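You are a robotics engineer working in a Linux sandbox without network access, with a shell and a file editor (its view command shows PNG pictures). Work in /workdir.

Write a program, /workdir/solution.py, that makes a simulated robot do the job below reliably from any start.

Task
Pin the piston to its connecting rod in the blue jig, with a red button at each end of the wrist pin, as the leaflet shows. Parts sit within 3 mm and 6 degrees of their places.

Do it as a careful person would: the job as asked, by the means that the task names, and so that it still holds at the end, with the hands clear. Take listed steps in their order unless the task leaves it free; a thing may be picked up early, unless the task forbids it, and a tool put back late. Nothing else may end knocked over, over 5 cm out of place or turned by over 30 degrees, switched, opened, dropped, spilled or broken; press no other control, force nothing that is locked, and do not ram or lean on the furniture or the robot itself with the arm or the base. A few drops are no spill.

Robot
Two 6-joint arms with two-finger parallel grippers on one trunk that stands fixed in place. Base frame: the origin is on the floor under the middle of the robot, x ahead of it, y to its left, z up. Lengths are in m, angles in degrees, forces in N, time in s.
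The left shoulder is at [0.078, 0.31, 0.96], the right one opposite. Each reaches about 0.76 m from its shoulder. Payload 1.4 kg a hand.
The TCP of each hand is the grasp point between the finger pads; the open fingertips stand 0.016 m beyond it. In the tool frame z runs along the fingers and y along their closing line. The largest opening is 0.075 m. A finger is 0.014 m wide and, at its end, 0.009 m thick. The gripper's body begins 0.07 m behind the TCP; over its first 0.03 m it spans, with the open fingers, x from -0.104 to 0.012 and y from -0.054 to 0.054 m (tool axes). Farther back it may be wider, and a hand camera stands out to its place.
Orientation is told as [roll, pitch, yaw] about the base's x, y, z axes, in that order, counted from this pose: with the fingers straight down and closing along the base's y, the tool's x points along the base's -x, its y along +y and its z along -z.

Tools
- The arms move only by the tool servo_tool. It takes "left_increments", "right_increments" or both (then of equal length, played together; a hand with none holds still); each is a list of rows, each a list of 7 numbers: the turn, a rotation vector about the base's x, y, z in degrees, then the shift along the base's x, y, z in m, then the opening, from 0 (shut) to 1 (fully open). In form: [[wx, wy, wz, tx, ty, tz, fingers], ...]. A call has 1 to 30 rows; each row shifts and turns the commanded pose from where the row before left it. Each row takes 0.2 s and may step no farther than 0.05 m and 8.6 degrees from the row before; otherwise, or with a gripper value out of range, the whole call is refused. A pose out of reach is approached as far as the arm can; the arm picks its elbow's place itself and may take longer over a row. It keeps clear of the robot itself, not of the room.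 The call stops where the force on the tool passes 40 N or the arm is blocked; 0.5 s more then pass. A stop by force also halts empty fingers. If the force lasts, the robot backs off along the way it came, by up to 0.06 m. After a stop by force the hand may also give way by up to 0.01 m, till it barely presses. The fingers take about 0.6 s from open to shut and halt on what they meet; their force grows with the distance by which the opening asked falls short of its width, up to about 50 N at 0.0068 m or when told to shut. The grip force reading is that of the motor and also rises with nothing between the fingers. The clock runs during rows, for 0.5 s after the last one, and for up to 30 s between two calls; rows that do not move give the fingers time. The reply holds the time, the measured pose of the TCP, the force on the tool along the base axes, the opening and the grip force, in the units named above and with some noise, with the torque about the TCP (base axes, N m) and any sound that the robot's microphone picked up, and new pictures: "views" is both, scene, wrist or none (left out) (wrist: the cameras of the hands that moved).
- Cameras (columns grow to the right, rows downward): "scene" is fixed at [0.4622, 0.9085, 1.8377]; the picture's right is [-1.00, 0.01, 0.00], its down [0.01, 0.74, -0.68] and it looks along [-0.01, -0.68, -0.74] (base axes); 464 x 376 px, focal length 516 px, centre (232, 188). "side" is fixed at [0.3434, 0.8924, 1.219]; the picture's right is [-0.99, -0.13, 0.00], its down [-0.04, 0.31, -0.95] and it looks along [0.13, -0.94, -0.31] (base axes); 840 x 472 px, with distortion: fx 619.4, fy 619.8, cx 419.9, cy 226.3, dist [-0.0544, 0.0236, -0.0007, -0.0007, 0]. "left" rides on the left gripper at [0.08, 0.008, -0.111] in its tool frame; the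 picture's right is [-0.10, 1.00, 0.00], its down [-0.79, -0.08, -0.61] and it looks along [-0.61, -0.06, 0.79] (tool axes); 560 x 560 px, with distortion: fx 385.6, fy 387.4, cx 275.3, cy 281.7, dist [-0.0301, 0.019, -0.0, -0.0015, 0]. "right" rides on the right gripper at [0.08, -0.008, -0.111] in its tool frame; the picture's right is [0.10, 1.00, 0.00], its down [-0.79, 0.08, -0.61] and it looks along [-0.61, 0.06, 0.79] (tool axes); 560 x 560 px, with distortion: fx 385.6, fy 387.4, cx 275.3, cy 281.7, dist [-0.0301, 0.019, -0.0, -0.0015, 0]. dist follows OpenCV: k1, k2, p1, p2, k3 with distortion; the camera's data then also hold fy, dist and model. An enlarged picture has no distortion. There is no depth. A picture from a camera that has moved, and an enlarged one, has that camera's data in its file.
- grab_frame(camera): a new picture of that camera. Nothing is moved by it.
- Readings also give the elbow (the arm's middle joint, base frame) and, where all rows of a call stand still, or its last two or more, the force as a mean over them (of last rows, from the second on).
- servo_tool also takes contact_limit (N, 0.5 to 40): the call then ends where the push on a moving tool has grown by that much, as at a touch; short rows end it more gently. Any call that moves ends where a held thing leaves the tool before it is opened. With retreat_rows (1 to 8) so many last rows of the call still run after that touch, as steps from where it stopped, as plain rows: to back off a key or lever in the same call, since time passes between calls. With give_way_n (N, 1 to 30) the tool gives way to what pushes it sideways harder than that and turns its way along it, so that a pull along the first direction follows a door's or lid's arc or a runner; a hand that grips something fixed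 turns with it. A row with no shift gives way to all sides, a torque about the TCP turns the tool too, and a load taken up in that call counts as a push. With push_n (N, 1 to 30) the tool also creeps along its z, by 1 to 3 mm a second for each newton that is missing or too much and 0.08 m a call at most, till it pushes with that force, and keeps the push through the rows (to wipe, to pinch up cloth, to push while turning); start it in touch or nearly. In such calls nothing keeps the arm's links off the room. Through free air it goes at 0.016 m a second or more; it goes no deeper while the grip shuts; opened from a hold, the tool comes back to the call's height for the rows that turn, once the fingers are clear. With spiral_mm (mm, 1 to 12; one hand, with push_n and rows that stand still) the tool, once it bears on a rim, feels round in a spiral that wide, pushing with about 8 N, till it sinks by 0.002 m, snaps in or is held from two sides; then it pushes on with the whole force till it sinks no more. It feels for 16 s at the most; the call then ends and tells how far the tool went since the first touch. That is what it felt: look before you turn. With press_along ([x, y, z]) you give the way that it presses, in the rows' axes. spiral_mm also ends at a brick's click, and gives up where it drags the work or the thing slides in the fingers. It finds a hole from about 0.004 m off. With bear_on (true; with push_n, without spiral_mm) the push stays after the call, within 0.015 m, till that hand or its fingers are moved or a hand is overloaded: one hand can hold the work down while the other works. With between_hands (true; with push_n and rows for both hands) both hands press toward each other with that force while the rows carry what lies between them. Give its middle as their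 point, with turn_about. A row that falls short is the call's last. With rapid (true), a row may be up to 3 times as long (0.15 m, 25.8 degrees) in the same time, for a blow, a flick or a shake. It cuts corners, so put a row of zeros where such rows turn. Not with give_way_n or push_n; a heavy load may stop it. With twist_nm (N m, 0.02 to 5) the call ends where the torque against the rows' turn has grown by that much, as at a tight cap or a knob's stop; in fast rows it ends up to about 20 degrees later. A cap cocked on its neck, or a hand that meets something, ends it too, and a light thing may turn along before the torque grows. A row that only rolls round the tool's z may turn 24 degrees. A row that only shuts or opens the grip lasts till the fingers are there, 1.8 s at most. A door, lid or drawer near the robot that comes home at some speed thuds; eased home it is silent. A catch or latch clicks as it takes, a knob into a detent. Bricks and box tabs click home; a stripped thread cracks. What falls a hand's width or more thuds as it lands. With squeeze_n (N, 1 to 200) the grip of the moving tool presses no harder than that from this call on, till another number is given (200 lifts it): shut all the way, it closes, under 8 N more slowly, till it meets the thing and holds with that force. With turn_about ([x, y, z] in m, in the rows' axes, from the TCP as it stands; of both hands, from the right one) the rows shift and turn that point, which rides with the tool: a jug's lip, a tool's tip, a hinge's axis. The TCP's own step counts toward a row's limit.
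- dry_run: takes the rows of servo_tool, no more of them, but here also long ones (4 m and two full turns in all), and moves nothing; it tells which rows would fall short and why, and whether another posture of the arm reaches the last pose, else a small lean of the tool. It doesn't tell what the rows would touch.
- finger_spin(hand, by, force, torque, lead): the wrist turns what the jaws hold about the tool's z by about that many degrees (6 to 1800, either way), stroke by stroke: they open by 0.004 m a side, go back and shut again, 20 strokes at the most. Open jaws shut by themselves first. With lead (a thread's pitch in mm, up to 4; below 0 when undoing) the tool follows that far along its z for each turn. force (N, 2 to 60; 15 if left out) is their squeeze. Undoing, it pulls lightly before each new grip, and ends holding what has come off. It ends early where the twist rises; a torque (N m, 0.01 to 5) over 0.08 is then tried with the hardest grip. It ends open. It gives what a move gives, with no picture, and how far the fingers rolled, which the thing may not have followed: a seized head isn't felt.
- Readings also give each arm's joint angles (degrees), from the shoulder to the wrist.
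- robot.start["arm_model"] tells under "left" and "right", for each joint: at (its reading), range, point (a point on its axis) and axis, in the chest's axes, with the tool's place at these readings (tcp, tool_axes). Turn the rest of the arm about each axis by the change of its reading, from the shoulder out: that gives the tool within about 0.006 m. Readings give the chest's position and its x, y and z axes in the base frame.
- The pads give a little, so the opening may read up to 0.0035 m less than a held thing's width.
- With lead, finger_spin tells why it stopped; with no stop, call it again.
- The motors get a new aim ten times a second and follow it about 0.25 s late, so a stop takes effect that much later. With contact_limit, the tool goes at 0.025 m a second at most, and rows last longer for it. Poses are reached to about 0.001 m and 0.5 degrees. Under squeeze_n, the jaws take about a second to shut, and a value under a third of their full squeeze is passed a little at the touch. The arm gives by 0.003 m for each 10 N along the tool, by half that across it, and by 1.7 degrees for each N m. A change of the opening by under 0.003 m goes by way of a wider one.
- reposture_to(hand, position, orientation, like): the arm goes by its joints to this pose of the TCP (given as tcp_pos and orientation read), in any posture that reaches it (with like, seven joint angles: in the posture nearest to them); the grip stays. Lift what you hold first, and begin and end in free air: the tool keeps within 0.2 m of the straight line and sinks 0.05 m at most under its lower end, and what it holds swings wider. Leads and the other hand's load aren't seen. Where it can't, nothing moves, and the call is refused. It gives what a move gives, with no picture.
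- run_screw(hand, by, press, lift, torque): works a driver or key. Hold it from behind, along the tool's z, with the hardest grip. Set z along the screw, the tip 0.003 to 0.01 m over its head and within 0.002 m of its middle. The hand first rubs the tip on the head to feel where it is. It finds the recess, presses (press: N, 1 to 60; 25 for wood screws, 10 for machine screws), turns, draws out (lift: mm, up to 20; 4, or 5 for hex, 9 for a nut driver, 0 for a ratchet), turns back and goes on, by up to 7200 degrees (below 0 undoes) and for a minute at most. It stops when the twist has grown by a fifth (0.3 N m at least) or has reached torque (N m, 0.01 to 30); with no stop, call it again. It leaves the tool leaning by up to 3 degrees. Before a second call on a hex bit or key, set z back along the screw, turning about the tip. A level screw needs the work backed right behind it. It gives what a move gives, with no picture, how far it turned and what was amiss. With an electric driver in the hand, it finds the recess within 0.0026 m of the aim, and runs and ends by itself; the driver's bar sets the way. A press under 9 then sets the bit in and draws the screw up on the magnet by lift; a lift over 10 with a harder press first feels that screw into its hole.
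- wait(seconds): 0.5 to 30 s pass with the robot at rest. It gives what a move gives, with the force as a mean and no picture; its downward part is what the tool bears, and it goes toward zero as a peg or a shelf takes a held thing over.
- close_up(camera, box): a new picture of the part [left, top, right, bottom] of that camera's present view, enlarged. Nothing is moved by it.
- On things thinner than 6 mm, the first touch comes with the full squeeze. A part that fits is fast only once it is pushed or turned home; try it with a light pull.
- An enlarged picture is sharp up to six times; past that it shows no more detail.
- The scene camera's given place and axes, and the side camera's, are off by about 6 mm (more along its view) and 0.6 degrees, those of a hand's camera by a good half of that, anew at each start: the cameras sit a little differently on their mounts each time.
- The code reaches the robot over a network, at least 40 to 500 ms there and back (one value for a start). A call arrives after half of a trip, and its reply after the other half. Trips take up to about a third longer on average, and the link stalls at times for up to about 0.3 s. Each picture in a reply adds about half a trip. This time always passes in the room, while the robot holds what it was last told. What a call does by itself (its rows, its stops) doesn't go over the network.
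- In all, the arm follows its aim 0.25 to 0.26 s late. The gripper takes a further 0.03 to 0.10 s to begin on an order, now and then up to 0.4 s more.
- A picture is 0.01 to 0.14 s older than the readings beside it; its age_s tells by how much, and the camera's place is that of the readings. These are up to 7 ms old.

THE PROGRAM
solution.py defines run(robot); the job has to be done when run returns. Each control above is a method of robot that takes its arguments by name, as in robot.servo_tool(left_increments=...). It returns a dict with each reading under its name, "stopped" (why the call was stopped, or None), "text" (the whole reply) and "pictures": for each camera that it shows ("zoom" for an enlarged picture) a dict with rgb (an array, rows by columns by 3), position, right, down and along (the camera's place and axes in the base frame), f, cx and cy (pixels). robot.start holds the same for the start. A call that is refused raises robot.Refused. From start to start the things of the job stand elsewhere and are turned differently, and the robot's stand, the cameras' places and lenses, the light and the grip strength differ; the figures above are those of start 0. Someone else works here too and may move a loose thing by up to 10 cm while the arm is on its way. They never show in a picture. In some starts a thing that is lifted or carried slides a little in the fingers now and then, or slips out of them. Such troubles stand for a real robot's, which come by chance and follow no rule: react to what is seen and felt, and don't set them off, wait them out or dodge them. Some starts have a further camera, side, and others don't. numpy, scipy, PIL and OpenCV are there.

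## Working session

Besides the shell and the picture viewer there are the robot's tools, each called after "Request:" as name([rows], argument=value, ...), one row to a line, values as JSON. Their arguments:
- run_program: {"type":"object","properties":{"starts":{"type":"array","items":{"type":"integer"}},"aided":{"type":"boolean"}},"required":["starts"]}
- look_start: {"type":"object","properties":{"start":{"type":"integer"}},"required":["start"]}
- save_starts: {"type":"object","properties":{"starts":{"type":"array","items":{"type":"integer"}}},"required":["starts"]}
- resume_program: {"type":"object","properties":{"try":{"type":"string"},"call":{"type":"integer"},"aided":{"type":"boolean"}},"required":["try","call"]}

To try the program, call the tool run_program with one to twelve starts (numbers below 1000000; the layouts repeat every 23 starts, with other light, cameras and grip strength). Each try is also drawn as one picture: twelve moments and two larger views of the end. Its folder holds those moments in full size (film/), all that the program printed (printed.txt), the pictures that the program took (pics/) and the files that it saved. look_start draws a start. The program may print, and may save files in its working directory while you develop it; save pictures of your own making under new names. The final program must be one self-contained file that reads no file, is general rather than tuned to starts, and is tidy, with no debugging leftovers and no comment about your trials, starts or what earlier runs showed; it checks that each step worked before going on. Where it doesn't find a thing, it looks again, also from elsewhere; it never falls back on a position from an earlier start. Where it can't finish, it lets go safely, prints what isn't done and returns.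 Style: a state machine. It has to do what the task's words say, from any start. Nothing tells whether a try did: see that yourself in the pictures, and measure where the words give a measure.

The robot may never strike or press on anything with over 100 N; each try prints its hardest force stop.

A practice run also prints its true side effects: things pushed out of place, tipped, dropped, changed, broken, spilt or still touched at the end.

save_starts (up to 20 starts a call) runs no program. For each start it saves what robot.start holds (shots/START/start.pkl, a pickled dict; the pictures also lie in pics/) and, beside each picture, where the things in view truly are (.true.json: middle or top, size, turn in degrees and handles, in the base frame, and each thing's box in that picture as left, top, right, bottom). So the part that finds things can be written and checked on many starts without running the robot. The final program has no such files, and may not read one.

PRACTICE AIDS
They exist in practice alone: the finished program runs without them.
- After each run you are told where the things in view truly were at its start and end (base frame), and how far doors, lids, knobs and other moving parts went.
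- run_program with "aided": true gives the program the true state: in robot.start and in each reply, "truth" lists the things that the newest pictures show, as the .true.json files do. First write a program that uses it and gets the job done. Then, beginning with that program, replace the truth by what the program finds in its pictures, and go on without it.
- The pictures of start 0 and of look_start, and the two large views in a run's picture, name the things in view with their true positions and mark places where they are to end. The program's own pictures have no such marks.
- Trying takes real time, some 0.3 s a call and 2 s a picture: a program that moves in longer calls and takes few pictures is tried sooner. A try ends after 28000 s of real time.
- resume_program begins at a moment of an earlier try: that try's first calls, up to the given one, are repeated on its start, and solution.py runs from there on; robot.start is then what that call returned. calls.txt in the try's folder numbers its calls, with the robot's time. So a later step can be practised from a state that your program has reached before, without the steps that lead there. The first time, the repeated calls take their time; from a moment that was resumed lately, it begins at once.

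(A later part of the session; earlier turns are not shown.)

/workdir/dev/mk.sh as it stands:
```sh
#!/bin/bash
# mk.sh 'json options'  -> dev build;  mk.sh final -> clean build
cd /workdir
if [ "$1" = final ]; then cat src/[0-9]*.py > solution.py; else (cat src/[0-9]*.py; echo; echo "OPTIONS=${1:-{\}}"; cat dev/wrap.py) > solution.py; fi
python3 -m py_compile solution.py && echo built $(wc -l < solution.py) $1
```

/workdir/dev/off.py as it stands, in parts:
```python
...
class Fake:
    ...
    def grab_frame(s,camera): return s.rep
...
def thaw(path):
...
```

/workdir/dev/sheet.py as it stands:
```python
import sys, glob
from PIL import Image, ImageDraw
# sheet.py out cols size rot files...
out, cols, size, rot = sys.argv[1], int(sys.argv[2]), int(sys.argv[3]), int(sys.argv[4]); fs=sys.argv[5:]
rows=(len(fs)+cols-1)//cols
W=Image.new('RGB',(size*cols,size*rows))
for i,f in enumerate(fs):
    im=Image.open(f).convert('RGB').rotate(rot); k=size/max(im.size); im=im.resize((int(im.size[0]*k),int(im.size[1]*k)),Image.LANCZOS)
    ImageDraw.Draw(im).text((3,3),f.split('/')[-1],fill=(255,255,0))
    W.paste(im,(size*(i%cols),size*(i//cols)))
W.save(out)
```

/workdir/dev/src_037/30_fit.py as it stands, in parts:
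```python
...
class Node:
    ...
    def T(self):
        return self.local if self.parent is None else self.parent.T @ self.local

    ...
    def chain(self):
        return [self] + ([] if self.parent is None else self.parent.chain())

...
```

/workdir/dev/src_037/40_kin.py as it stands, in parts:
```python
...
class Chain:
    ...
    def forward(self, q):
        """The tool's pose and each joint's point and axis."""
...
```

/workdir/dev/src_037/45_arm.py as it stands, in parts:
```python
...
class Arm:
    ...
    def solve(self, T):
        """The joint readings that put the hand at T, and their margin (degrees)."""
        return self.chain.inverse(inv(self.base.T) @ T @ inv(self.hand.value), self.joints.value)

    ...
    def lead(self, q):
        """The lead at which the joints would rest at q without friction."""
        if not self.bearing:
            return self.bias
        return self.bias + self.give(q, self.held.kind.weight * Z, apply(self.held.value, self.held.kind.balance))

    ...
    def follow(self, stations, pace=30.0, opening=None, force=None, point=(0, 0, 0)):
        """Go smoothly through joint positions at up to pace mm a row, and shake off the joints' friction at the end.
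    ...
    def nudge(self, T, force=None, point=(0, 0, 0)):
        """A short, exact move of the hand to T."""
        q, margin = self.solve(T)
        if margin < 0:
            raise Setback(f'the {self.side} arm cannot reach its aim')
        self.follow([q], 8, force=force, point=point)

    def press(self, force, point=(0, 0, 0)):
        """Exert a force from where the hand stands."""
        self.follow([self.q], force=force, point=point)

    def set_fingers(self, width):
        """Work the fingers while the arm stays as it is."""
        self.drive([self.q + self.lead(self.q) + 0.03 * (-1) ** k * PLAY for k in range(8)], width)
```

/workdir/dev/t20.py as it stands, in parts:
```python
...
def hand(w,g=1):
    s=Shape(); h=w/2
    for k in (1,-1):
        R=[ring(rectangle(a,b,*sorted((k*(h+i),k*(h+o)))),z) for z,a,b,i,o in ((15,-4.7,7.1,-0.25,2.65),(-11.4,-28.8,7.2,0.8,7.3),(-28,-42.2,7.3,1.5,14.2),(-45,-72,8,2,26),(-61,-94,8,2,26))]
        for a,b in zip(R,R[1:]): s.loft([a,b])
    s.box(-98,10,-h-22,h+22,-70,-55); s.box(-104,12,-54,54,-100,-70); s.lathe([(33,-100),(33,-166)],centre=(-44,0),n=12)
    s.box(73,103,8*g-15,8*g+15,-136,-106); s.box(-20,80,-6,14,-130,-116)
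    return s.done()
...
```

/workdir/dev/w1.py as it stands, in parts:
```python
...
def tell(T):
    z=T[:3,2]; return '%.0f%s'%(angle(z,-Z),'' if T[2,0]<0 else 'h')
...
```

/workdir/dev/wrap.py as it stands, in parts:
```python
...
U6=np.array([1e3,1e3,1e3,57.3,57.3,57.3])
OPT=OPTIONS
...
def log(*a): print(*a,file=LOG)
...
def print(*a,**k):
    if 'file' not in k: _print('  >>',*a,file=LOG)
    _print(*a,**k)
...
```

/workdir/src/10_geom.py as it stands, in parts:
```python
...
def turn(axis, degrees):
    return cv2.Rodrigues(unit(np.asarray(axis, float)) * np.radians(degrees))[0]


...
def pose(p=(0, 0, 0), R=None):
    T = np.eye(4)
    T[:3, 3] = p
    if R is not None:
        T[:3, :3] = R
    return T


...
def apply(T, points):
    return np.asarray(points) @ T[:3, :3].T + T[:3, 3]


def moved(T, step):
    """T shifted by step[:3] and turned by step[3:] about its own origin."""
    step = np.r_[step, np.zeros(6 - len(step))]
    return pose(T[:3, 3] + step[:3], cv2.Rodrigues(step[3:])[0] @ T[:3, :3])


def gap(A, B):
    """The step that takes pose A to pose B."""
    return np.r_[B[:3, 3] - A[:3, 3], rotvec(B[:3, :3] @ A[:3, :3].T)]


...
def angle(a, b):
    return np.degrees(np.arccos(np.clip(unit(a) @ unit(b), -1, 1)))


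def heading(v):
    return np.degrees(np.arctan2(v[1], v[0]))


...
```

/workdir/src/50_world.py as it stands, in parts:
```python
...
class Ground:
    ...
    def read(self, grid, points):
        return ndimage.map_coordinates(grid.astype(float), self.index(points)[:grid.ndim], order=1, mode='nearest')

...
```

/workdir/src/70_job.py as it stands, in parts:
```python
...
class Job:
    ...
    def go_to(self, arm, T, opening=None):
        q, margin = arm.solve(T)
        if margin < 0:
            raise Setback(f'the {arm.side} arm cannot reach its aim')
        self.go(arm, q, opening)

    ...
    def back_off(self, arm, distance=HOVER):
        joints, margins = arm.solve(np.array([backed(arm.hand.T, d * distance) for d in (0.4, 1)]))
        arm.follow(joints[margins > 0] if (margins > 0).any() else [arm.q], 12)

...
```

```bash
cd /workdir; cat > dev/s20.py <<'EOF'
J=JOB; W=J.world; A=J.arm; R=W.robot
def show(tag):
    log('---',tag,R.n,'q',np.degrees(A.q),'p',A.hand.p*1e3,'F',A.force); log('   ',' | '.join(l for l in R.last['text'].split('\n') if not l.startswith('left')))
def pics():
    for c in ('scene','right','left'):
        p=R.grab_frame(camera=c)['pictures'][c]; cv2.imwrite(f'x{R.n}_{c}.jpg',p['rgb'][:,:,::-1])
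A.read(R.wait(seconds=1)); show('wait'); pics()
def rows(n,dz,**k):
    A.read(R.servo_tool(right_increments=[[0,0,0,0,0,dz,0]]*n,**k)); show(f'rows {n} {dz} {k}')
rows(3,0,give_way_n=30)
rows(4,0.005,give_way_n=30)
rows(4,0.005,give_way_n=30)
rows(4,0.005,give_way_n=30)
pics()
rows(4,0.005,give_way_n=30)
rows(3,0,give_way_n=30)
pics()
EOF
dev/mk.sh '{"resume":"/workdir/runs/038_start204/cp_346.pkl","script":"/workdir/dev/s20.py"}'
```

```text
built 2210 {"resume":"/workdir/runs/038_start204/cp_346.pkl","script":"/workdir/dev/s20.py"}
```

Request:
resume_program(try="038_start204", call=346)

```text
start 204: the program ran to its end; ended at 1113 s after 16 calls; force stops 0; side effects: none; picture: runs/039_start204/film.png
truly, at the start (base frame, m): red pin button middle [0.429, 0.256, 0.743], turned 50.0 degrees; forged piston middle [0.389, 0.387, 0.78], turned -177.0 degrees; bushed connecting rod middle [0.51, -0.183, 0.742], turned 139.0 degrees; steel wrist pin middle [0.393, 0.165, 0.761], turned -64.0 degrees; red pin button middle [0.375, 0.099, 0.739], turned -51.0 degrees; scrap tray middle [0.475, 0.53, 0.744], turned -90.0 degrees
truly, at the end (base frame, m): red pin button middle [0.429, 0.256, 0.743], turned 50.0 degrees; forged piston middle [0.614, 0.267, 0.778], turned 90.0 degrees; bushed connecting rod middle [0.664, 0.097, 0.771], turned -76.0 degrees; steel wrist pin middle [0.393, 0.165, 0.761], turned -64.0 degrees; red pin button middle [0.614, 0.175, 0.754], turned -71.0 degrees; piston leaflet middle [0.821, 0.101, 0.863], turned -100.0 degrees; scrap tray middle [0.475, 0.53, 0.744], turned -90.0 degrees; rusty gear middle [0.625, 0.57, 0.764], turned -90.0 degrees; gear carton middle [0.625, 0.57, 0.74], turned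 -90.0 degrees
```

```bash
cd /workdir; cat runs/039_start204/log.txt | cut -c1-900; python3 dev/sheet.py pics/a.png 3 500 0 runs/039_start204/x*.jpg
```

```text
--- wait 347 q [ 33.7  46.4  68.6  -0.6 111.7  34.2] p [621.9  21.6 930.7] F [-1.4 -0.9 -0.5]
    t: 1099.0 | right_tcp_pos: [0.6306, 0.0338, 0.9613] | right_orientation: [45.1, -57.1, -40.0] | right_contact_force: [-1.4, -0.9, -0.5] | right_mean force: [-0.93, -0.5, -0.39] | right_torque: [0.02, -0.02, 0.04] | right_width: 0.0 | right_grasp_force: 35.6 | right_joint angles: [33.7, 46.5, 0.0, 68.5, -0.7, 111.7, 34.1] | right_elbow: [0.2373, -0.1826, 1.1402] | chest position: [-0.0, -0.0005, 0.9598] | chest axes: [[1.0, 0.0, 0.0], [0.0, 1.0, 0.0], [0.0, 0.0, 1.0]] | stops so far: 2
--- rows 3 0 {'give_way_n': 30} 351 q [ 33.7  46.4  68.7  -0.8 111.7  34. ] p [622.   21.7 930.9] F [-1.1 -0.8 -0.5]
    t: 1102.2 | right_tcp_pos: [0.6307, 0.0338, 0.9615] | right_orientation: [45.2, -57.2, -40.0] | right_contact_force: [-1.1, -0.8, -0.5] | right_mean force: [-0.77, -0.63, -0.31] | right_torque: [0.01, 0.0, -0.02] | right_width: 0.0 | right_grasp_force: 35.6 | right_joint angles: [33.7, 46.5, 0.0, 68.5, -0.7, 111.7, 34.1] | right_elbow: [0.2373, -0.1826, 1.1402] | right joints allow a turn about the tool's z of: [80.0, -150.0] | chest position: [-0.0, -0.0005, 0.9598] | chest axes: [[1.0, 0.0, 0.0], [0.0, 1.0, 0.0], [0.0, 0.0, 1.0]] | stops so far: 2
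--- rows 4 0.005 {'give_way_n': 30} 352 q [ 33.8  46.4  65.8   2.8 111.9  34.1] p [622.3  22.5 941.7] F [-0.6 -0.7 -1.6]
    t: 1103.8 | right_tcp_pos: [0.6308, 0.0345, 0.9722] | right_orientation: [44.1, -57.0, -39.2] | right_contact_force: [-0.6, -0.7, -1.6] | right_torque: [-0.01, -0.04, -0.01] | right_width: 0.0 | right_grasp_force: 35.6 | right_joint angles: [33.6, 46.2, 0.0, 66.1, 2.6, 111.6, 34.0] | right_elbow: [0.2348, -0.1837, 1.1441] | right joints allow a turn about the tool's z of: [80.0, -150.0] | chest position: [-0.0, -0.0005, 0.9598] | chest axes: [[1.0, 0.0, 0.0], [0.0, 1.0, 0.0], [0.0, 0.0, 1.0]] | stops so far: 2
--- rows 4 0.005 {'give_way_n': 30} 353 q [ 33.6  45.8  62.6   6.5 111.5  34. ] p [623.6  22.1 960.3] F [-0.4 -0.6 -2. ]
    t: 1105.4 | right_tcp_pos: [0.6318, 0.0335, 0.9909] | right_orientation: [44.2, -57.0, -39.1] | right_contact_force: [-0.4, -0.6, -2.0] | right_torque: [0.02, -0.04, -0.05] | right_width: 0.0 | right_grasp_force: 35.9 | right_joint angles: [33.6, 45.9, 0.0, 62.1, 6.8, 111.6, 34.0] | right_elbow: [0.2325, -0.1846, 1.1421] | right joints allow a turn about the tool's z of: [80.0, -150.0] | chest position: [-0.0, -0.0005, 0.9598] | chest axes: [[1.0, 0.0, 0.0], [0.0, 1.0, 0.0], [0.0, 0.0, 1.0]] | stops so far: 2
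--- rows 4 0.005 {'give_way_n': 30} 354 q [ 33.6  45.3  57.6  11.4 111.5  33.9] p [624.7  23.2 987.6] F [-2.1 -1.6 -2.1]
    t: 1107.1 | right_tcp_pos: [0.6322, 0.0339, 1.0184] | right_orientation: [45.1, -57.2, -39.8] | right_contact_force: [-2.1, -1.6, -2.1] | right_torque: [0.02, -0.06, 0.0] | right_width: 0.0 | right_grasp_force: 36.0 | right_joint angles: [33.6, 45.4, 0.0, 57.5, 11.3, 111.5, 34.0] | right_elbow: [0.2329, -0.1874, 1.1449] | right joints allow a turn about the tool's z of: [80.0, -150.0] | chest position: [-0.0, -0.0005, 0.9598] | chest axes: [[1.0, 0.0, 0.0], [0.0, 1.0, 0.0], [0.0, 0.0, 1.0]] | stops so far: 2
--- rows 4 0.005 {'give_way_n': 30} 358 q [ 33.8  44.9  52.2  16.4 111.8  34.1] p [ 623.6   24.8 1017.3] F [ 0.7 -1.2 -0.4]
    t: 1110.3 | right_tcp_pos: [0.6302, 0.0346, 1.0483] | right_orientation: [46.7, -57.4, -41.3] | right_contact_force: [0.7, -1.2, -0.4] | right_torque: [-0.02, -0.01, 0.01] | right_width: 0.0 | right_grasp_force: 35.5 | right_joint angles: [33.7, 44.8, 0.0, 52.2, 16.3, 111.5, 34.0] | right_elbow: [0.2303, -0.1891, 1.147] | right joints allow a turn about the tool's z of: [80.0, -150.0] | chest position: [-0.0, -0.0005, 0.9598] | chest axes: [[1.0, 0.0, 0.0], [0.0, 1.0, 0.0], [0.0, 0.0, 1.0]] | stops so far: 2
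--- rows 3 0 {'give_way_n': 30} 359 q [ 33.6  44.6  52.7  16.1 111.6  34. ] p [ 624.    23.  1017.1] F [-4.5 -2.5 -0.8]
    t: 1111.7 | right_tcp_pos: [0.6307, 0.0328, 1.0481] | right_orientation: [46.7, -57.4, -41.3] | right_contact_force: [-4.5, -2.5, -0.8] | right_mean force: [-3.84, -3.09, -1.65] | right_torque: [0.02, -0.07, 0.02] | right_width: 0.0 | right_grasp_force: 35.7 | right_joint angles: [33.6, 44.9, 0.0, 52.2, 16.3, 111.5, 34.0] | right_elbow: [0.2303, -0.1891, 1.147] | right joints allow a turn about the tool's z of: [80.0, -150.0] | chest position: [-0.0, -0.0005, 0.9598] | chest axes: [[1.0, 0.0, 0.0], [0.0, 1.0, 0.0], [0.0, 0.0, 1.0]] | stops so far: 2
end 362 1111.7 1.369278794
```

View /workdir/pics/a.png

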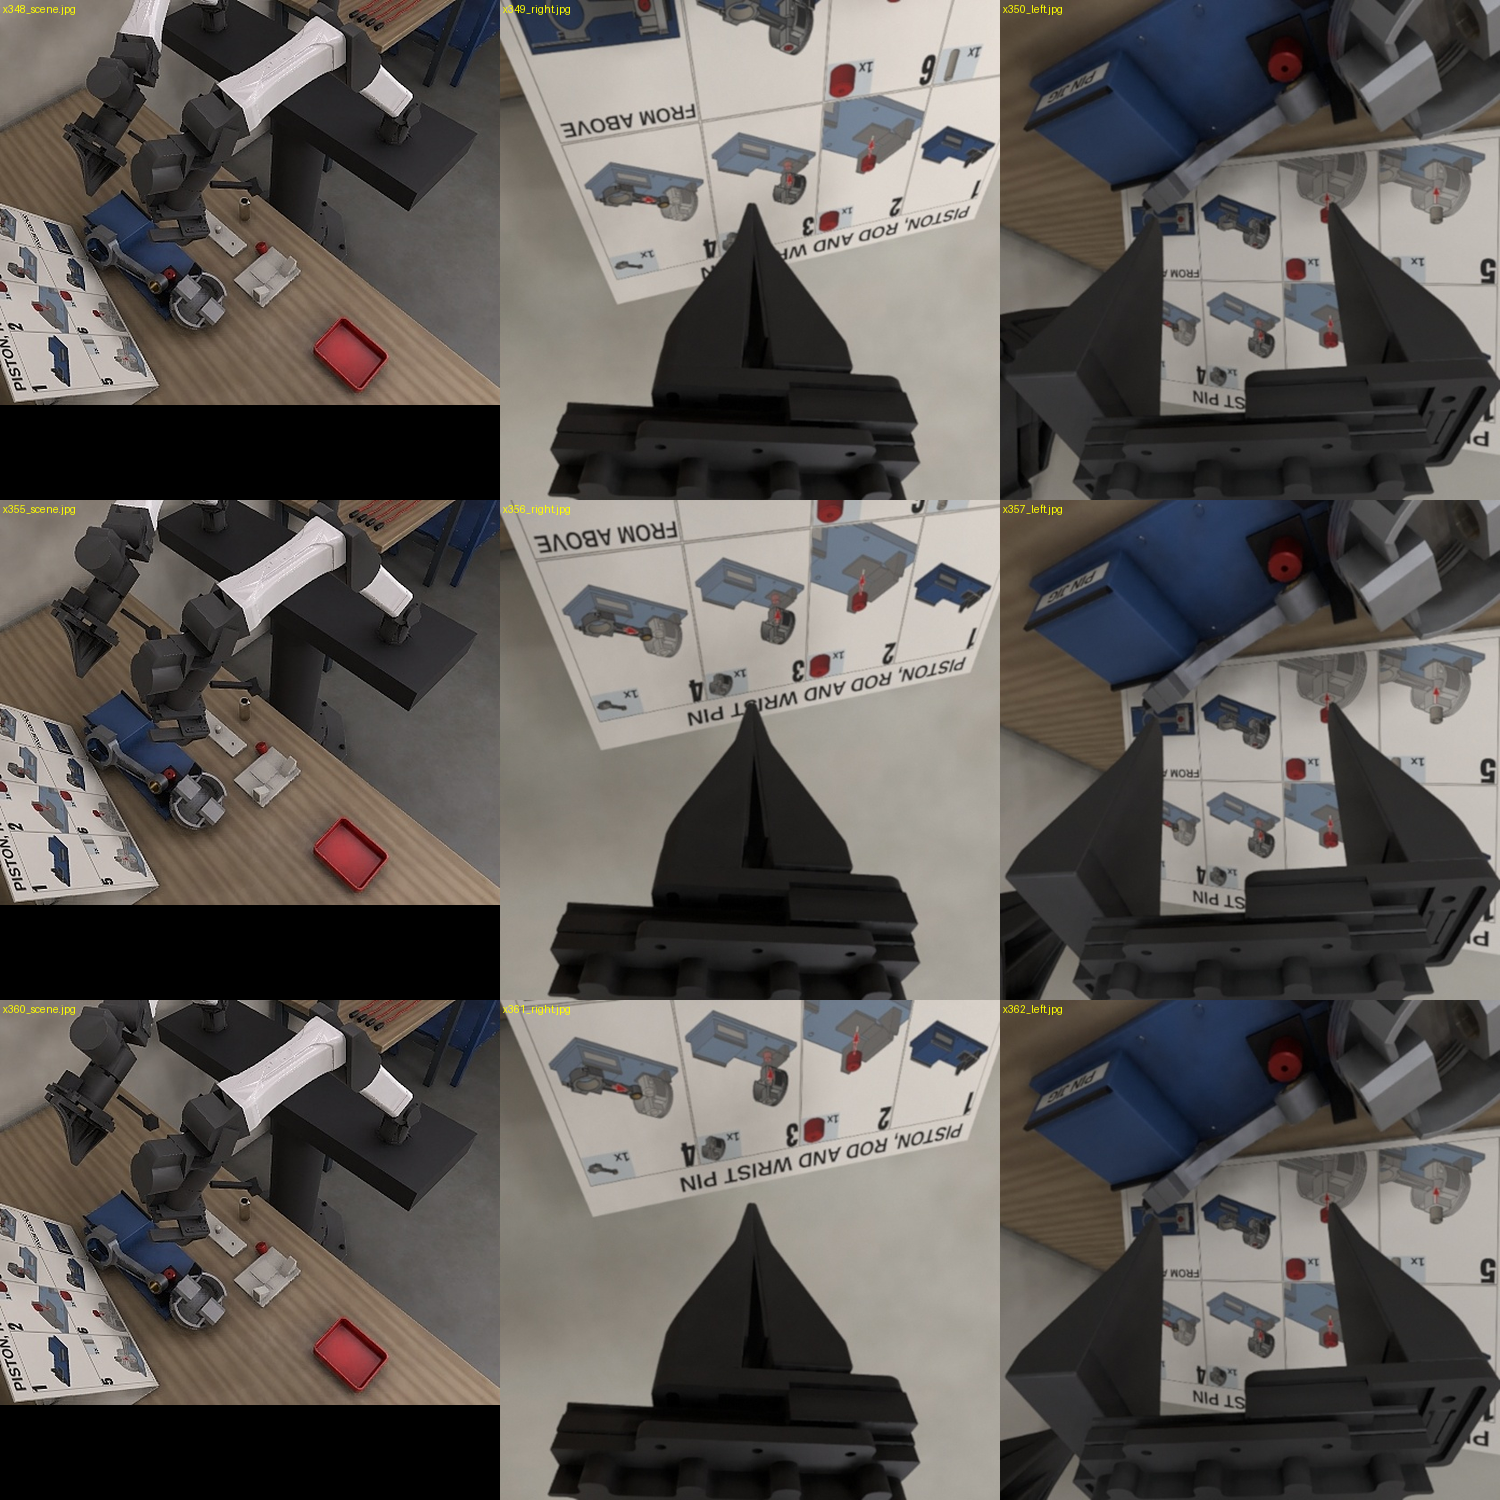

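```bash
cd /workdir; grep -E "^==|route" runs/038_start188/log.txt | sed -n 18,30p; cat > dev/s21.py <<'EOF'
J=JOB; W=J.world; A=J.arm; R=W.robot
def show(tag):
    log('---',tag,R.n,'p',A.hand.p*1e3,'aim-q',gap(A.chain.forward(A.q)[0],A.chain.forward(A.aim)[0])*U6,'F',A.force,'w',A.width)
def attempt(tag,f):
    try: f()
    except Setback as e: log('STOP',e)
    show(tag)
def pics():
    p=R.grab_frame(camera='right')['pictures']['right']; cv2.imwrite(f'x{R.n}.jpg',p['rgb'][:,:,::-1])
A.read(R.wait(seconds=1)); show('wait'); pics(); home=A.hand.T
# remove the lead suddenly / add it suddenly, as after a stop
A.bearing=False; attempt('unbear',lambda:A.set_fingers(0))
A.bearing=True; attempt('bear',lambda:A.set_fingers(0))
attempt('home',lambda:A.nudge(home))
low=moved(home,-0.05*Z)
A.bearing=False; attempt('low',lambda:A.nudge(low,0*Z))
for f in (4,8,12,16):
    n=R.n; attempt(f'press {f}',lambda:A.press(-f*Z))
    if R.last['stopped']: break
A.bearing=True
attempt('bear',lambda:A.set_fingers(0))
attempt('back',lambda:J.back_off(A,0.02))
attempt('home',lambda:A.nudge(home))
attempt('bear',lambda:A.set_fingers(0))
attempt('back',lambda:J.back_off(A,0.02))
pics()
EOF
N=$(grep -E "^== carry .* step 2" runs/038_start188/log.txt | head -1 | sed -E 's/.*#([0-9]+).*/\1/'); echo $N; dev/mk.sh '{"resume":"/workdir/runs/038_start188/cp_'$N'.pkl","script":"/workdir/dev/s21.py"}'
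```

```text
== lower #147 t=463 cpu=107 step 1
== check #153 t=480 cpu=108 step 1
== choose #155 t=480 cpu=109 step 2
== fetch #155 t=480 cpu=109 step 2
  route 1.7s r w50 (0.35 -0.11 lean 30 to -65)->(0.55 -0.08 lean 30 to -1)
== carry #165 t=520 cpu=111 step 2
  route 0.7s r w51 (0.35 -0.11 lean 30 to -66)->(0.55 -0.08 lean 30 to -1)
== present #166 t=520 cpu=112 step 2
== slide #183 t=592 cpu=119 step 2
== centre #201 t=624 cpu=125 step 2
== check #210 t=644 cpu=127 step 2
== choose #212 t=644 cpu=129 step 3
== fetch #212 t=644 cpu=129 step 3
165
built 2210 {"resume":"/workdir/runs/038_start188/cp_165.pkl","script":"/workdir/dev/s21.py"}
```

Request:
resume_program(try="038_start188", call=165)

```text
start 188: the program ran to its end; ended at 571 s after 17 calls; force stops 0; side effects: new rod is still touched; picture: runs/040_start188/film.png
truly, at the start (base frame, m): red pin button middle [0.571, 0.2, 0.739], turned -100.0 degrees; forged piston middle [0.47, 0.279, 0.781], turned 5.0 degrees; bushed connecting rod middle [0.443, -0.118, 0.742], turned -155.0 degrees; steel wrist pin middle [0.402, 0.111, 0.761], turned -101.0 degrees; red pin button middle [0.502, 0.1, 0.739], turned 172.0 degrees; scrap tray middle [0.475, 0.43, 0.744], turned -90.0 degrees; rusty gear middle [0.625, 0.47, 0.764], turned -90.0 degrees
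truly, at the end (base frame, m): red pin button middle [0.571, 0.2, 0.739], turned -100.0 degrees; forged piston middle [0.614, 0.084, 0.795], turned -90.0 degrees; bushed connecting rod middle [0.441, -0.114, 0.81], turned -156.0 degrees; steel wrist pin middle [0.402, 0.111, 0.761], turned -101.0 degrees; red pin button middle [0.614, 0.075, 0.754], turned 157.0 degrees; piston leaflet middle [0.842, 0.015, 0.863], turned -90.0 degrees; scrap tray middle [0.475, 0.43, 0.744], turned -90.0 degrees; rusty gear middle [0.625, 0.47, 0.764], turned -90.0 degrees; gear carton middle [0.625, 0.47, 0.74], turned -90.0 degrees
```

```bash
cd /workdir; cat runs/040_start188/log.txt | sed -E 's/ bias \[[^]]*\]//' | cut -c1-250
```

```text
--- wait 166 p [ 344.5 -107.3  801.1] aim-q [16.1 -0.  14.8 -0.7 -4.5 -0.4] F [-0.4 -1.2 -6.6] w 51.3
--- unbear 168 p [ 334.3 -105.1  795. ] aim-q [11.4 -2.2  7.5 -1.  -3.  -0.4] F [-1.4 -1.4 -5.2] w 51.3
--- bear 169 p [ 334.9 -105.8  796.1] aim-q [13.3  0.5 13.  -0.7 -4.1 -0.1] F [ 0.  -1.3 -7.1] w 51.3
  move #170 r want [ 9.5 -1.5  5. ] left [ 1.2 -0.   1.3] 0.2d F [-2.1 -2.8 -5.4] w51.3
--- home 170 p [ 343.3 -107.3  799.8] aim-q [16.  -0.5 16.4 -0.7 -4.4 -0.3] F [-2.1 -2.8 -5.4] w 51.3
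  move #172 r want [  1.2  -0.  -48.7] left [ 2.5 -1.6 -0.4] 0.5d F [ 0.4  1.  -0.9] push [0. 0. 0.] w51.3
--- low 172 p [ 342.  -105.7  751.5] aim-q [ 4.6 -1.6  1.5 -0.2 -0.6 -0.2] F [ 0.4  1.  -0.9] w 51.3
  move #173 r want [0. 0. 0.] left [ 1.5 -0.5  0.6] 0.2d F [ 0.7 -1.4  3.2] push [-0. -0. -4.] w51.3
--- press 4 173 p [ 340.5 -105.3  750.9] aim-q [-1.1 -1.  -4.9  0.1  0.9 -0.2] F [ 0.7 -1.4  3.2] w 51.3
  move #174 r want [0. 0. 0.] left [ 1.4  1.6 -0. ] 0.4d F [-2.6 -2.8  6.7] push [-0. -0. -8.] w51.3
--- press 8 174 p [ 339.1 -106.9  750.9] aim-q [ -6.3   0.4 -12.9   0.3   1.9  -0.5] F [-2.6 -2.8  6.7] w 51.3
  move #175 r want [0. 0. 0.] left [-0.2 -0.8  1.6] 0.4d F [-0.1  1.1  9.6] push [ -0.  -0. -12.] w51.3
--- press 12 175 p [ 339.3 -106.1  749.3] aim-q [-12.8  -2.9 -18.1   0.3   3.2  -0.5] F [-0.1  1.1  9.6] w 51.3
  move #176 r want [0. 0. 0.] left [ 0.2 -0.6  0.1] 0.4d F [-2.5 -0.3 13. ] push [ -0.  -0. -16.] w51.3
--- press 16 176 p [ 339.1 -105.5  749.2] aim-q [-18.   -4.1 -26.5   0.5   4.3  -0.7] F [-2.5 -0.3 13. ] w 51.3
--- bear 177 p [ 340.8 -107.4  753. ] aim-q [15.4  3.1 11.5  0.1 -3.9 -0.3] F [ 0.9  1.2 -4.7] w 51.3
  move #178 r want [-2.2  4.7 19.3] left [ 0.3  1.2 -0.6] 0.2d F [ 0.3  0.4 -5. ] w51.3
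--- back 178 p [ 338.3 -103.9  772.9] aim-q [16.6  1.6 15.  -0.6 -4.6 -0.5] F [ 0.3  0.4 -5. ] w 51.3
  move #179 r want [ 6.1 -3.4 28.2] left [-0.  -0.5  0.3] 0.3d F [-2.4 -1.5 -5.7] w51.3
--- home 179 p [ 344.5 -106.9  800.8] aim-q [15.7 -0.2 15.9 -0.9 -4.4 -0.5] F [-2.4 -1.5 -5.7] w 51.3
--- bear 180 p [ 344.5 -106.7  801. ] aim-q [16.  -0.  15.9 -0.8 -4.5 -0.5] F [-0.4 -0.1 -5.5] w 51.3
  move #181 r want [-2.1  4.8 19.3] left [ 0.1  2.1 -0. ] 0.4d F [-0.3 -0.3 -6.6] w51.3
--- back 181 p [ 342.3 -104.   820.3] aim-q [14.5  1.2 15.6 -0.6 -4.3 -0.1] F [-0.3 -0.3 -6.6] w 51.3
end 182 570.8 1.588645688
```

```bash
cd /workdir; python3 - <<'EOF'
s=open('dev/s21.py').read()
s=s.replace("home=A.hand.T\n","home=pose([0.66,-0.36,A.hand.p[2]],turn(Z,62)@A.hand.T[:3,:3]); home=pose(home[:3,3],turn(Y,-14)@home[:3,:3]); log(tell(home),A.solve(home)[1]); attempt('go',lambda:J.go_to(A,moved(home,0.02*Z)));attempt('go',lambda:A.nudge(home))\n")
s=s.replace("for f in (4,8,12,16):","for f in (3,6,9,12,15):").replace("-0.05*Z","-0.035*Z")
open('dev/s21.py','w').write(s)
EOF
python3 - <<'EOF'
exec(open('/workdir/dev/off.py').read())
J,_=thaw('/workdir/runs/038_start188/cp_165.pkl'); A=J.arm
for x in (0.6,0.62,0.64,0.66):
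    home=pose([x,-0.36,A.hand.p[2]],turn(Z,62)@A.hand.T[:3,:3]); home=pose(home[:3,3],turn(Y,-14)@home[:3,:3])
    q,m=A.solve(home); print(x,m,A.solve(moved(home,-0.04*Z))[1],angle(home[:3,2],-Z),heading(home[:3,2]),apply(home@A.held.value,A.held.shape.corners).min(0),gap(A.chain.forward(q)[0],A.chain.forward(q+A.lead(q))[0])*U6)
EOF
```

```text
0.6 56.692947138090865 57.99532917786474 44.53569325515058 -3.135554868903748 [ 0.602 -0.396  0.777] [ 31.653  -0.284  51.73    0.252 -10.019   0.202]
0.62 47.74443902996528 48.9831281289322 44.53569325515058 -3.135554868903748 [ 0.622 -0.396  0.777] [ 31.657  -0.171  53.871   0.282 -10.143   0.191]
0.64 38.78337478897411 39.964274451666476 44.53569325515058 -3.135554868903748 [ 0.642 -0.396  0.777] [ 31.595  -0.06   56.069   0.309 -10.266   0.18 ]
0.66 29.811340096713735 30.939574177335025 44.53569325515058 -3.135554868903748 [ 0.662 -0.396  0.777] [ 31.449   0.05   58.32    0.335 -10.387   0.17 ]
```

Request:
resume_program(try="038_start188", call=165)

```text
start 188: the program ran to its end; ended at 644 s after 27 calls; force stops 0; side effects: new rod is still touched; new rod does not stay where it was left; picture: runs/041_start188/film.png
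truly, at the start (base frame, m): red pin button middle [0.571, 0.2, 0.739], turned -100.0 degrees; forged piston middle [0.47, 0.279, 0.781], turned 5.0 degrees; bushed connecting rod middle [0.443, -0.118, 0.742], turned -155.0 degrees; steel wrist pin middle [0.402, 0.111, 0.761], turned -101.0 degrees; red pin button middle [0.502, 0.1, 0.739], turned 172.0 degrees; scrap tray middle [0.475, 0.43, 0.744], turned -90.0 degrees; rusty gear middle [0.625, 0.47, 0.764], turned -90.0 degrees
truly, at the end (base frame, m): red pin button middle [0.571, 0.2, 0.739], turned -100.0 degrees; forged piston middle [0.614, 0.084, 0.795], turned -90.0 degrees; bushed connecting rod middle [0.72, -0.286, 0.781], turned -94.0 degrees; steel wrist pin middle [0.402, 0.111, 0.761], turned -101.0 degrees; scrap tray middle [0.475, 0.43, 0.744], turned -90.0 degrees; piston leaflet middle [0.842, 0.015, 0.863], turned -90.0 degrees; black cover nut middle [0.557, 0.577, 0.827], turned -90.0 degrees
```

```bash
cd /workdir; cat runs/041_start188/log.txt | sed -E 's/ bias \[[^]]*\]//' | cut -c1-250
```

```text
--- wait 166 p [ 344.5 -107.3  801.1] aim-q [16.1 -0.  14.8 -0.7 -4.5 -0.4] F [-0.4 -1.2 -6.6] w 51.3
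(0.66 -0.36 lean 44 to -3) 29.62096180177774
  way r 1.1s to (0.66 -0.36 lean 44 to -3) n5 lack 5
  way l 0.1s to (0.24 0.33 lean 12 to 0) n1 lack 0
  move #170 l want [-344.9  249.4  141. ] left [-0.7  2.1 -3.3] 0.6d F [-1.4  0.7 -1.9] w75.0
  way r 1.5s to (0.66 -0.36 lean 44 to -3) n5 lack 5
   !! 176 stopped in row 30 (right hand): the arm was blocked; the commanded pose is now the measured one None
   TEXT 176 stopped in row 30 (right hand): the arm was blocked; the commanded pose is now the measured one
  move #176 r want [ 315.5 -252.7   20. ] left [31.6  1.  32.9] 7.9d F [ 0.9  0.1 -4.2] w51.3
STOP the right arm was stopped: stopped in row 30 (right hand): the arm was blocked; the commanded pose is now the measured one
--- go 176 p [ 628.4 -361.   788.2] aim-q [ 0.7 -1.   1.9 -0.2 -0.3 -0.2] F [ 0.9  0.1 -4.2] w 51.3
   !! 177 stopped in row 26 (right hand): the arm was blocked; the commanded pose is now the measured one None
   TEXT 177 stopped in row 26 (right hand): the arm was blocked; the commanded pose is now the measured one
  move #177 r want [31.6  1.  12.9] left [-2.1 -1.2 18.7] 2.3d F [-0.4  0.1 -4.6] w51.3
STOP the right arm was stopped: stopped in row 26 (right hand): the arm was blocked; the commanded pose is now the measured one
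--- go 177 p [ 662.1 -358.8  782.5] aim-q [ 0.7 -1.   2.  -0.1 -0.3 -0.2] F [-0.4  0.1 -4.6] w 51.3
--- unbear 178 p [ 661.7 -358.8  782.4] aim-q [ 1.3 -1.   2.6 -0.2 -0.6 -0.3] F [ 1.   0.2 -5.3] w 51.3
   !! 179 stopped in row 9 (right hand): the arm was blocked; the commanded pose is now the measured one None
   TEXT 179 stopped in row 9 (right hand): the arm was blocked; the commanded pose is now the measured one
STOP the right arm was stopped: stopped in row 9 (right hand): the arm was blocked; the commanded pose is now the measured one
--- bear 179 p [ 658.7 -359.7  776.3] aim-q [ 0.7 -1.   2.  -0.1 -0.3 -0.2] F [ 0.5 -0.1 -3.2] w 51.3
   !! 180 stopped in row 30 (right hand): the arm was blocked; the commanded pose is now the measured one None
   TEXT 180 stopped in row 30 (right hand): the arm was blocked; the commanded pose is now the measured one
  move #180 r want [ 1.3 -0.3 24.8] left [ 0.3 -0.5 18.6] 1.9d F [ 1.9 -0.2 -4.4] w51.3
STOP the right arm was stopped: stopped in row 30 (right hand): the arm was blocked; the commanded pose is now the measured one
--- home 180 p [ 659.7 -359.5  782.6] aim-q [ 0.7 -1.   2.  -0.1 -0.3 -0.2] F [ 1.9 -0.2 -4.4] w 51.3
   !! 181 stopped in row 25 (right hand): the arm was blocked; the commanded pose is now the measured one None
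   TEXT 181 stopped in row 25 (right hand): the arm was blocked; the commanded pose is now the measured one
  move #181 r want [  0.3  -0.5 -16.4] left [ 4.9  3.1 12.3] 1.6d F [ 1.7 -0.8  0.6] push [0. 0. 0.] w51.3
STOP the right arm was stopped: stopped in row 25 (right hand): the arm was blocked; the commanded pose is now the measured one
--- low 181 p [ 655.1 -363.1  753.8] aim-q [ 0.7 -1.   2.  -0.1 -0.3 -0.2] F [ 1.7 -0.8  0.6] w 51.3
  move #182 r want [0. 0. 0.] left [-0.4  0.9  0.7] 0.6d F [ 2.3 -0.3  1.5] push [-0. -0. -3.] w51.3
--- press 3 182 p [ 655.5 -364.   753.1] aim-q [-16.3   1.6 -20.3   0.8   3.7  -0.1] F [ 2.3 -0.3  1.5] w 51.3
  move #183 r want [0. 0. 0.] left [1.3 0.4 1.5] 0.7d F [-0.8  0.3  5. ] push [-0. -0. -6.] w51.3
--- press 6 183 p [ 654.2 -364.4  751.6] aim-q [-32.1   2.9 -41.2   0.8   7.5  -0.2] F [-0.8  0.3  5. ] w 51.3
  move #184 r want [0. 0. 0.] left [1.9 0.7 1.2] 0.4d F [-0.1 -0.1  8.2] push [-0. -0. -9.] w51.3
--- press 9 184 p [ 652.3 -365.   750.4] aim-q [-49.8   5.1 -61.3   1.2  12.    0. ] F [-0.1 -0.1  8.2] w 51.3
  move #185 r want [0. 0. 0.] left [1.7 0.1 1.8] 0.4d F [ 1.7 -0.7 10.7] push [ -0.  -0. -12.] w51.3
--- press 12 185 p [ 650.6 -365.1  748.6] aim-q [-69.2   6.6 -79.    1.7  16.   -0. ] F [ 1.7 -0.7 10.7] w 51.3
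   !! 186 stopped in row 20 (right hand): the arm was blocked; the commanded pose is now the measured one None
   TEXT 186 stopped in row 20 (right hand): the arm was blocked; the commanded pose is now the measured one
  move #186 r want [0. 0. 0.] left [-0.2 -0.1 -6.6] 1.0d F [-2.2 -0.1  2.8] push [ -0.  -0. -15.] w51.3
STOP the right arm was stopped: stopped in row 20 (right hand): the arm was blocked; the commanded pose is now the measured one
--- press 15 186 p [ 650.9 -365.   755.2] aim-q [ 0.7 -1.   2.  -0.1 -0.3 -0.2] F [-2.2 -0.1  2.8] w 51.3
--- bear 187 p [ 652.3 -363.3  757.4] aim-q [ 32.9  -2.4  53.7  -0.  -10.   -0.2] F [-1.  -0.1 -4.4] w 51.3
   !! 188 stopped in row 20 (right hand): the arm was blocked; the commanded pose is now the measured one None
   TEXT 188 stopped in row 20 (right hand): the arm was blocked; the commanded pose is now the measured one
  move #188 r want [-7.3  0.6 18.6] left [12.9  0.3 21.1] 3.5d F [0.1 0.  1.3] w51.3
STOP the right arm was stopped: stopped in row 20 (right hand): the arm was blocked; the commanded pose is now the measured one
--- back 188 p [ 632.2 -363.   754.9] aim-q [ 0.7 -1.   1.9 -0.2 -0.3 -0.2] F [0.1 0.  1.3] w 51.3
   !! 189 stopped in row 26 (right hand): the arm was blocked; the commanded pose is now the measured one None
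   TEXT 189 stopped in row 26 (right hand): the arm was blocked; the commanded pose is now the measured one
  move #189 r want [27.8  3.  46.2] left [22.7 -1.  31.9] 6.6d F [ 0.3  0.4 -3.1] w51.8
STOP the right arm was stopped: stopped in row 26 (right hand): the arm was blocked; the commanded pose is now the measured one
--- home 189 p [ 637.3 -359.   769.2] aim-q [ 0.7 -1.   1.9 -0.2 -0.3 -0.2] F [ 0.3  0.4 -3.1] w 51.8
--- bear 190 p [ 663.  -358.7  792.4] aim-q [ 8.3 -0.7 26.   0.2 -3.7  0. ] F [-5.5  0.3 -5.1] w 51.8
   !! 191 stopped in row 20 (right hand): the arm was blocked; the commanded pose is now the measured one None
   TEXT 191 stopped in row 20 (right hand): the arm was blocked; the commanded pose is now the measured one
  move #191 r want [-7.4  0.4 18.6] left [ 1.6 -1.7 20.7] 2.4d F [ 0.8  0.2 -3.7] w51.8
STOP the right arm was stopped: stopped in row 20 (right hand): the arm was blocked; the commanded pose is now the measured one
--- back 191 p [ 654.  -356.6  790.3] aim-q [ 0.7 -1.   2.  -0.1 -0.3 -0.2] F [ 0.8  0.2 -3.7] w 51.8
end 192 644.3 4.425292346
```

```bash
cd /workdir; cat > dev/s22.py <<'EOF'
J=JOB; W=J.world; A=J.arm; R=W.robot
def show(tag):
    g=gap(A.chain.forward(A.q)[0],A.chain.forward(A.aim)[0])*U6
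    log('---',tag,R.n,'p',A.hand.p*1e3,'aim-q',g,f'|{np.linalg.norm(g[:3]):.1f} {np.linalg.norm(g[3:]):.1f}|','F',A.force,'T',R.last['right_torque'],'t',R.t)
def attempt(tag,f):
    try: f()
    except Setback as e: log('STOP',e); show(tag); return False
    show(tag); return True
MODE={'give_way_n':30}
real=R.r.servo_tool
class Sw:
    def __init__(s,r): s.r=r
    def __getattr__(s,n): return getattr(s.r,n)
    def servo_tool(s,**k):
        k.pop('give_way_n'); return s.r.servo_tool(**k,**MODE)
R.r=Sw(R.r)
A.read(R.wait(seconds=1)); R0=turn(Z,62)@A.hand.T[:3,:3]
def at(x,extra): return pose([x,-0.36,0.84],turn(Y,-extra)@R0)
attempt('go',lambda:J.go_to(A,at(0.56,0)))
for mode in OPT['modes']:
    MODE=mode; log('MODE',mode)
    for x,e in ((0.56,0),(0.58,5),(0.6,8),(0.61,11),(0.62,14),(0.64,14),(0.66,14),(0.68,18),(0.70,22)):
        if not attempt(f'x {x} {e}',lambda:A.nudge(at(x,e))): break
    MODE={'give_way_n':30}
    for k in range(4):
        if attempt('back',lambda:A.follow([A.solve(at(0.5,-5))[0]],15)) and np.linalg.norm(gap(A.hand.T,at(0.5,-5))[:3])<0.004: break
EOF
dev/mk.sh '{"resume":"/workdir/runs/038_start188/cp_165.pkl","script":"/workdir/dev/s22.py","modes":[{"give_way_n":30},{},{"contact_limit":40},{"give_way_n":30}]}'
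```

```text
built 2210 {"resume":"/workdir/runs/038_start188/cp_165.pkl","script":"/workdir/dev/s22.py","modes":[{"give_way_n":30},{},{"contact_limit":40},{"give_way_n":30}]}
```

Request:
resume_program(try="038_start188", call=165)

```text
start 188: the program ran to its end; ended at 747 s after 44 calls; force stops 0; side effects: new rod is still touched; picture: runs/042_start188/film.png
truly, at the start (base frame, m): red pin button middle [0.571, 0.2, 0.739], turned -100.0 degrees; forged piston middle [0.47, 0.279, 0.781], turned 5.0 degrees; bushed connecting rod middle [0.443, -0.118, 0.742], turned -155.0 degrees; steel wrist pin middle [0.402, 0.111, 0.761], turned -101.0 degrees; red pin button middle [0.502, 0.1, 0.739], turned 172.0 degrees; scrap tray middle [0.475, 0.43, 0.744], turned -90.0 degrees; rusty gear middle [0.625, 0.47, 0.764], turned -90.0 degrees
truly, at the end (base frame, m): red pin button middle [0.571, 0.2, 0.739], turned -100.0 degrees; forged piston middle [0.614, 0.084, 0.795], turned -90.0 degrees; bushed connecting rod middle [0.569, -0.289, 0.824], turned -94.0 degrees; steel wrist pin middle [0.402, 0.111, 0.761], turned -101.0 degrees; piston leaflet middle [0.842, 0.015, 0.863], turned -90.0 degrees; scrap tray middle [0.475, 0.43, 0.744], turned -90.0 degrees; rusty gear middle [0.625, 0.47, 0.764], turned -90.0 degrees; gear carton middle [0.625, 0.47, 0.74], turned -90.0 degrees
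```

```bash
cd /workdir; grep -E "^---|MODE|TEXT|Error|Trace|line" runs/042_start188/log.txt | sed -E 's/ +/ /g' | cut -c1-200
```

```text
--- go 169 p [ 560. -360. 839.3] aim-q [26.4 0. 39. 0.4 -8.3 0.3] |47.1 8.3| F [-0.8 -0.2 -6. ] T [-0.21, 0.2, 0.0] t 541.0
MODE {'give_way_n': 30}
--- x 0.56 0 170 p [ 559.7 -360.1 840.7] aim-q [26.5 0.2 38.2 0.3 -8.2 0.6] |46.5 8.2| F [ 2.9 -0.8 -7.2] T [-0.22, 0.22, -0.01] t 544.8
--- x 0.58 5 171 p [ 579.7 -361.2 837.5] aim-q [28.1 1.3 45.5 0.2 -8.9 0.7] |53.5 9.0| F [ 0.7 0.4 -6.4] T [-0.26, 0.25, -0.03] t 550.0
--- x 0.6 8 172 p [ 596.9 -361.3 839.9] aim-q [31.5 2.5 49.4 0.3 -9.6 0.5] |58.6 9.6| F [-0.8 -0.3 -6.4] T [-0.24, 0.21, -0.02] t 554.7
 TEXT 173 stopped in row 20 (right hand): the arm was blocked; the commanded pose is now the measured one
--- x 0.61 11 173 p [ 585. -361.9 812.7] aim-q [ 2.6 0.9 2.9 -0.2 -0.5 0.2] |4.0 0.6| F [-0.7 -0.5 -5.1] T [-0.19, 0.11, -0.05] t 559.8
--- back 175 p [ 524.4 -358.1 858.4] aim-q [13.6 0.5 18.5 0. -4.2 0.5] |22.9 4.2| F [ 2.6 -0.6 -5. ] T [-0.23, 0.19, -0.01] t 568.0
--- back 176 p [ 504.7 -359.9 845.8] aim-q [19.7 -0.1 22.1 0.2 -5.3 0.3] |29.6 5.3| F [-3.1 1.4 -5.5] T [-0.22, 0.22, 0.02] t 572.0
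--- back 177 p [ 503.7 -359.4 842.8] aim-q [18.6 -0.2 21.2 0.2 -5.3 0.2] |28.2 5.3| F [ 0.9 -0.9 -6.4] T [-0.22, 0.27, 0.04] t 575.8
--- back 178 p [ 500.1 -359.8 841.4] aim-q [20.4 -0.4 21.3 0.1 -5.6 0.4] |29.5 5.6| F [-2.6 -0.4 -6.3] T [-0.22, 0.18, -0.01] t 579.4
MODE {}
--- x 0.56 0 180 p [ 559.5 -360.5 838. ] aim-q [24.1 -0.1 31.4 0.2 -6.7 0.3] |39.5 6.8| F [-0.5 -0.4 -6.3] T [-0.25, 0.21, 0.01] t 589.0
--- x 0.58 5 181 p [ 580.8 -359.5 837.9] aim-q [24.8 -0.8 38.2 0.1 -7.8 0.3] |45.6 7.8| F [-1.1 1.2 -6.1] T [-0.24, 0.24, -0.01] t 594.0
--- x 0.6 8 182 p [ 602. -359.9 840.9] aim-q [25.3 -1.2 43.4 0.1 -8.5 0.3] |50.2 8.5| F [ 2.5 -0.4 -5. ] T [-0.2, 0.23, 0.03] t 598.7
--- x 0.61 11 183 p [ 609.5 -361.1 839.8] aim-q [26.8 -0.2 46.8 0.1 -8.9 0.6] |53.9 8.9| F [-1. -0.3 -6.7] T [-0.22, 0.15, -0.03] t 603.5
 TEXT 184 stopped in row 20 (right hand): the arm was blocked; the commanded pose is now the measured one
--- x 0.62 14 184 p [ 591.4 -360.9 809.1] aim-q [-2.9 -1.3 -2. -0.3 0.6 0.2] |3.8 0.7| F [ 0.2 0. -5.3] T [-0.21, 0.1, -0.02] t 608.6
--- back 186 p [ 524.6 -360.3 860.1] aim-q [13.5 1. 18.2 -0. -4.1 0.4] |22.6 4.1| F [-1.9 -0.2 -6.8] T [-0.24, 0.19, 0.04] t 616.8
--- back 187 p [ 504.9 -358.8 846. ] aim-q [19.6 -0.9 22. 0.2 -5.3 0.4] |29.5 5.3| F [ 1.1 0.9 -5.6] T [-0.23, 0.28, -0.01] t 621.0
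--- back 188 p [ 505.2 -359.9 841.6] aim-q [18.3 -1.3 22.6 0.2 -5.3 0.2] |29.1 5.3| F [ 3.2 -1. -5.1] T [-0.2, 0.23, 0.05] t 624.8
--- back 189 p [ 499.7 -361.6 841.8] aim-q [20.7 0.3 22. 0.1 -5.7 0.4] |30.2 5.8| F [ 1. -0.2 -4.9] T [-0.27, 0.26, -0.05] t 628.4
MODE {'contact_limit': 40}
--- x 0.56 0 191 p [ 557.7 -359.9 838.1] aim-q [26.4 0.4 33.7 -0. -7.1 0.4] |42.8 7.1| F [ 0.1 0.4 -6.2] T [-0.22, 0.22, -0.01] t 643.4
--- x 0.58 5 192 p [ 579.7 -358.3 839.3] aim-q [27.9 -1.4 39.3 -0. -8.1 0.3] |48.2 8.1| F [-8.5 0.5 -5.7] T [-0.23, 0.2, 0.0] t 653.9
--- x 0.6 8 193 p [ 601.4 -361.9 839.4] aim-q [27. 0.7 43.8 0.1 -8.5 0.4] |51.4 8.5| F [ 0.3 0.6 -6.6] T [-0.26, 0.2, 0.01] t 664.5
--- x 0.61 11 194 p [ 610.3 -360.4 838.9] aim-q [27.9 0.6 48.3 0.2 -9. 0.3] |55.8 9.0| F [ 7. -0.7 -7.4] T [-0.27, 0.32, -0.01] t 674.7
 TEXT 195 stopped in row 20 (right hand): the arm was blocked; the commanded pose is now the measured one
--- x 0.62 14 195 p [ 593.6 -359.8 812.2] aim-q [-1.5 -0.5 -1. -0.3 0.5 0. ] |1.8 0.6| F [ 0. -1.1 -3.3] T [-0.21, 0.13, -0.05] t 685.4
--- back 197 p [ 524.1 -358.3 859.9] aim-q [13.5 -0.7 18.2 0. -4.1 0.3] |22.7 4.1| F [ 3. -1.1 -5.1] T [-0.27, 0.3, 0.03] t 693.5
--- back 198 p [ 508. -360. 846.4] aim-q [17.3 -0.6 20.2 0.1 -4.9 0.3] |26.6 4.9| F [ 0.4 -0.7 -5.3] T [-0.22, 0.2, 0.02] t 697.7
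--- back 199 p [ 500.6 -362.3 842.7] aim-q [21.3 1.6 22.9 0.1 -5.5 0.5] |31.3 5.6| F [ 0.4 0.3 -5.1] T [-0.26, 0.28, 0.0] t 701.3
MODE {'give_way_n': 30}
--- x 0.56 0 201 p [ 561.6 -360.3 839.2] aim-q [22.5 2.1 31.7 0. -6.7 0.6] |39.0 6.7| F [ 0.2 0.2 -6.8] T [-0.24, 0.22, 0.0] t 711.1
--- x 0.58 5 202 p [ 579.8 -359.5 840.4] aim-q [25.3 1.5 36.8 0.1 -7.8 0.5] |44.7 7.8| F [ 1. -0.1 -5.6] T [-0.22, 0.26, -0.06] t 716.3
--- x 0.6 8 203 p [ 599.7 -359.9 838.1] aim-q [26.3 1.4 42.8 0.1 -8.3 0.6] |50.2 8.4| F [-1.5 -0.1 -6.2] T [-0.22, 0.22, 0.02] t 721.3
--- x 0.61 11 204 p [ 611.1 -359.8 839.7] aim-q [25.6 1.2 45.9 0.2 -8.6 0.3] |52.5 8.6| F [-1.5 0.9 -6.8] T [-0.21, 0.16, 0.0] t 725.9
 TEXT 205 stopped in row 20 (right hand): the arm was blocked; the commanded pose is now the measured one
--- x 0.62 14 205 p [ 594.1 -359.8 810.4] aim-q [-4. 0.1 -2.8 -0.4 0.8 0.1] |4.9 0.9| F [ 0.9 -0.1 -3.9] T [-0.19, 0.12, 0.0] t 731.0
--- back 207 p [ 523.7 -358.1 860.5] aim-q [13.5 -1.1 18.1 0.1 -4.1 0.3] |22.6 4.1| F [-0.5 0.3 -5.9] T [-0.25, 0.21, -0.03] t 739.3
--- back 208 p [ 506.5 -359.6 846.3] aim-q [17.6 -0.8 20.1 0.1 -5. 0.2] |26.7 5.0| F [-2.3 0. -6.1] T [-0.22, 0.18, -0.02] t 743.5
--- back 209 p [ 502. -359.5 842. ] aim-q [19.1 -1.5 21.3 0.2 -5.3 0.3] |28.7 5.3| F [ 0.2 0. -5.8] T [-0.21, 0.17, -0.01] t 747.1
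```

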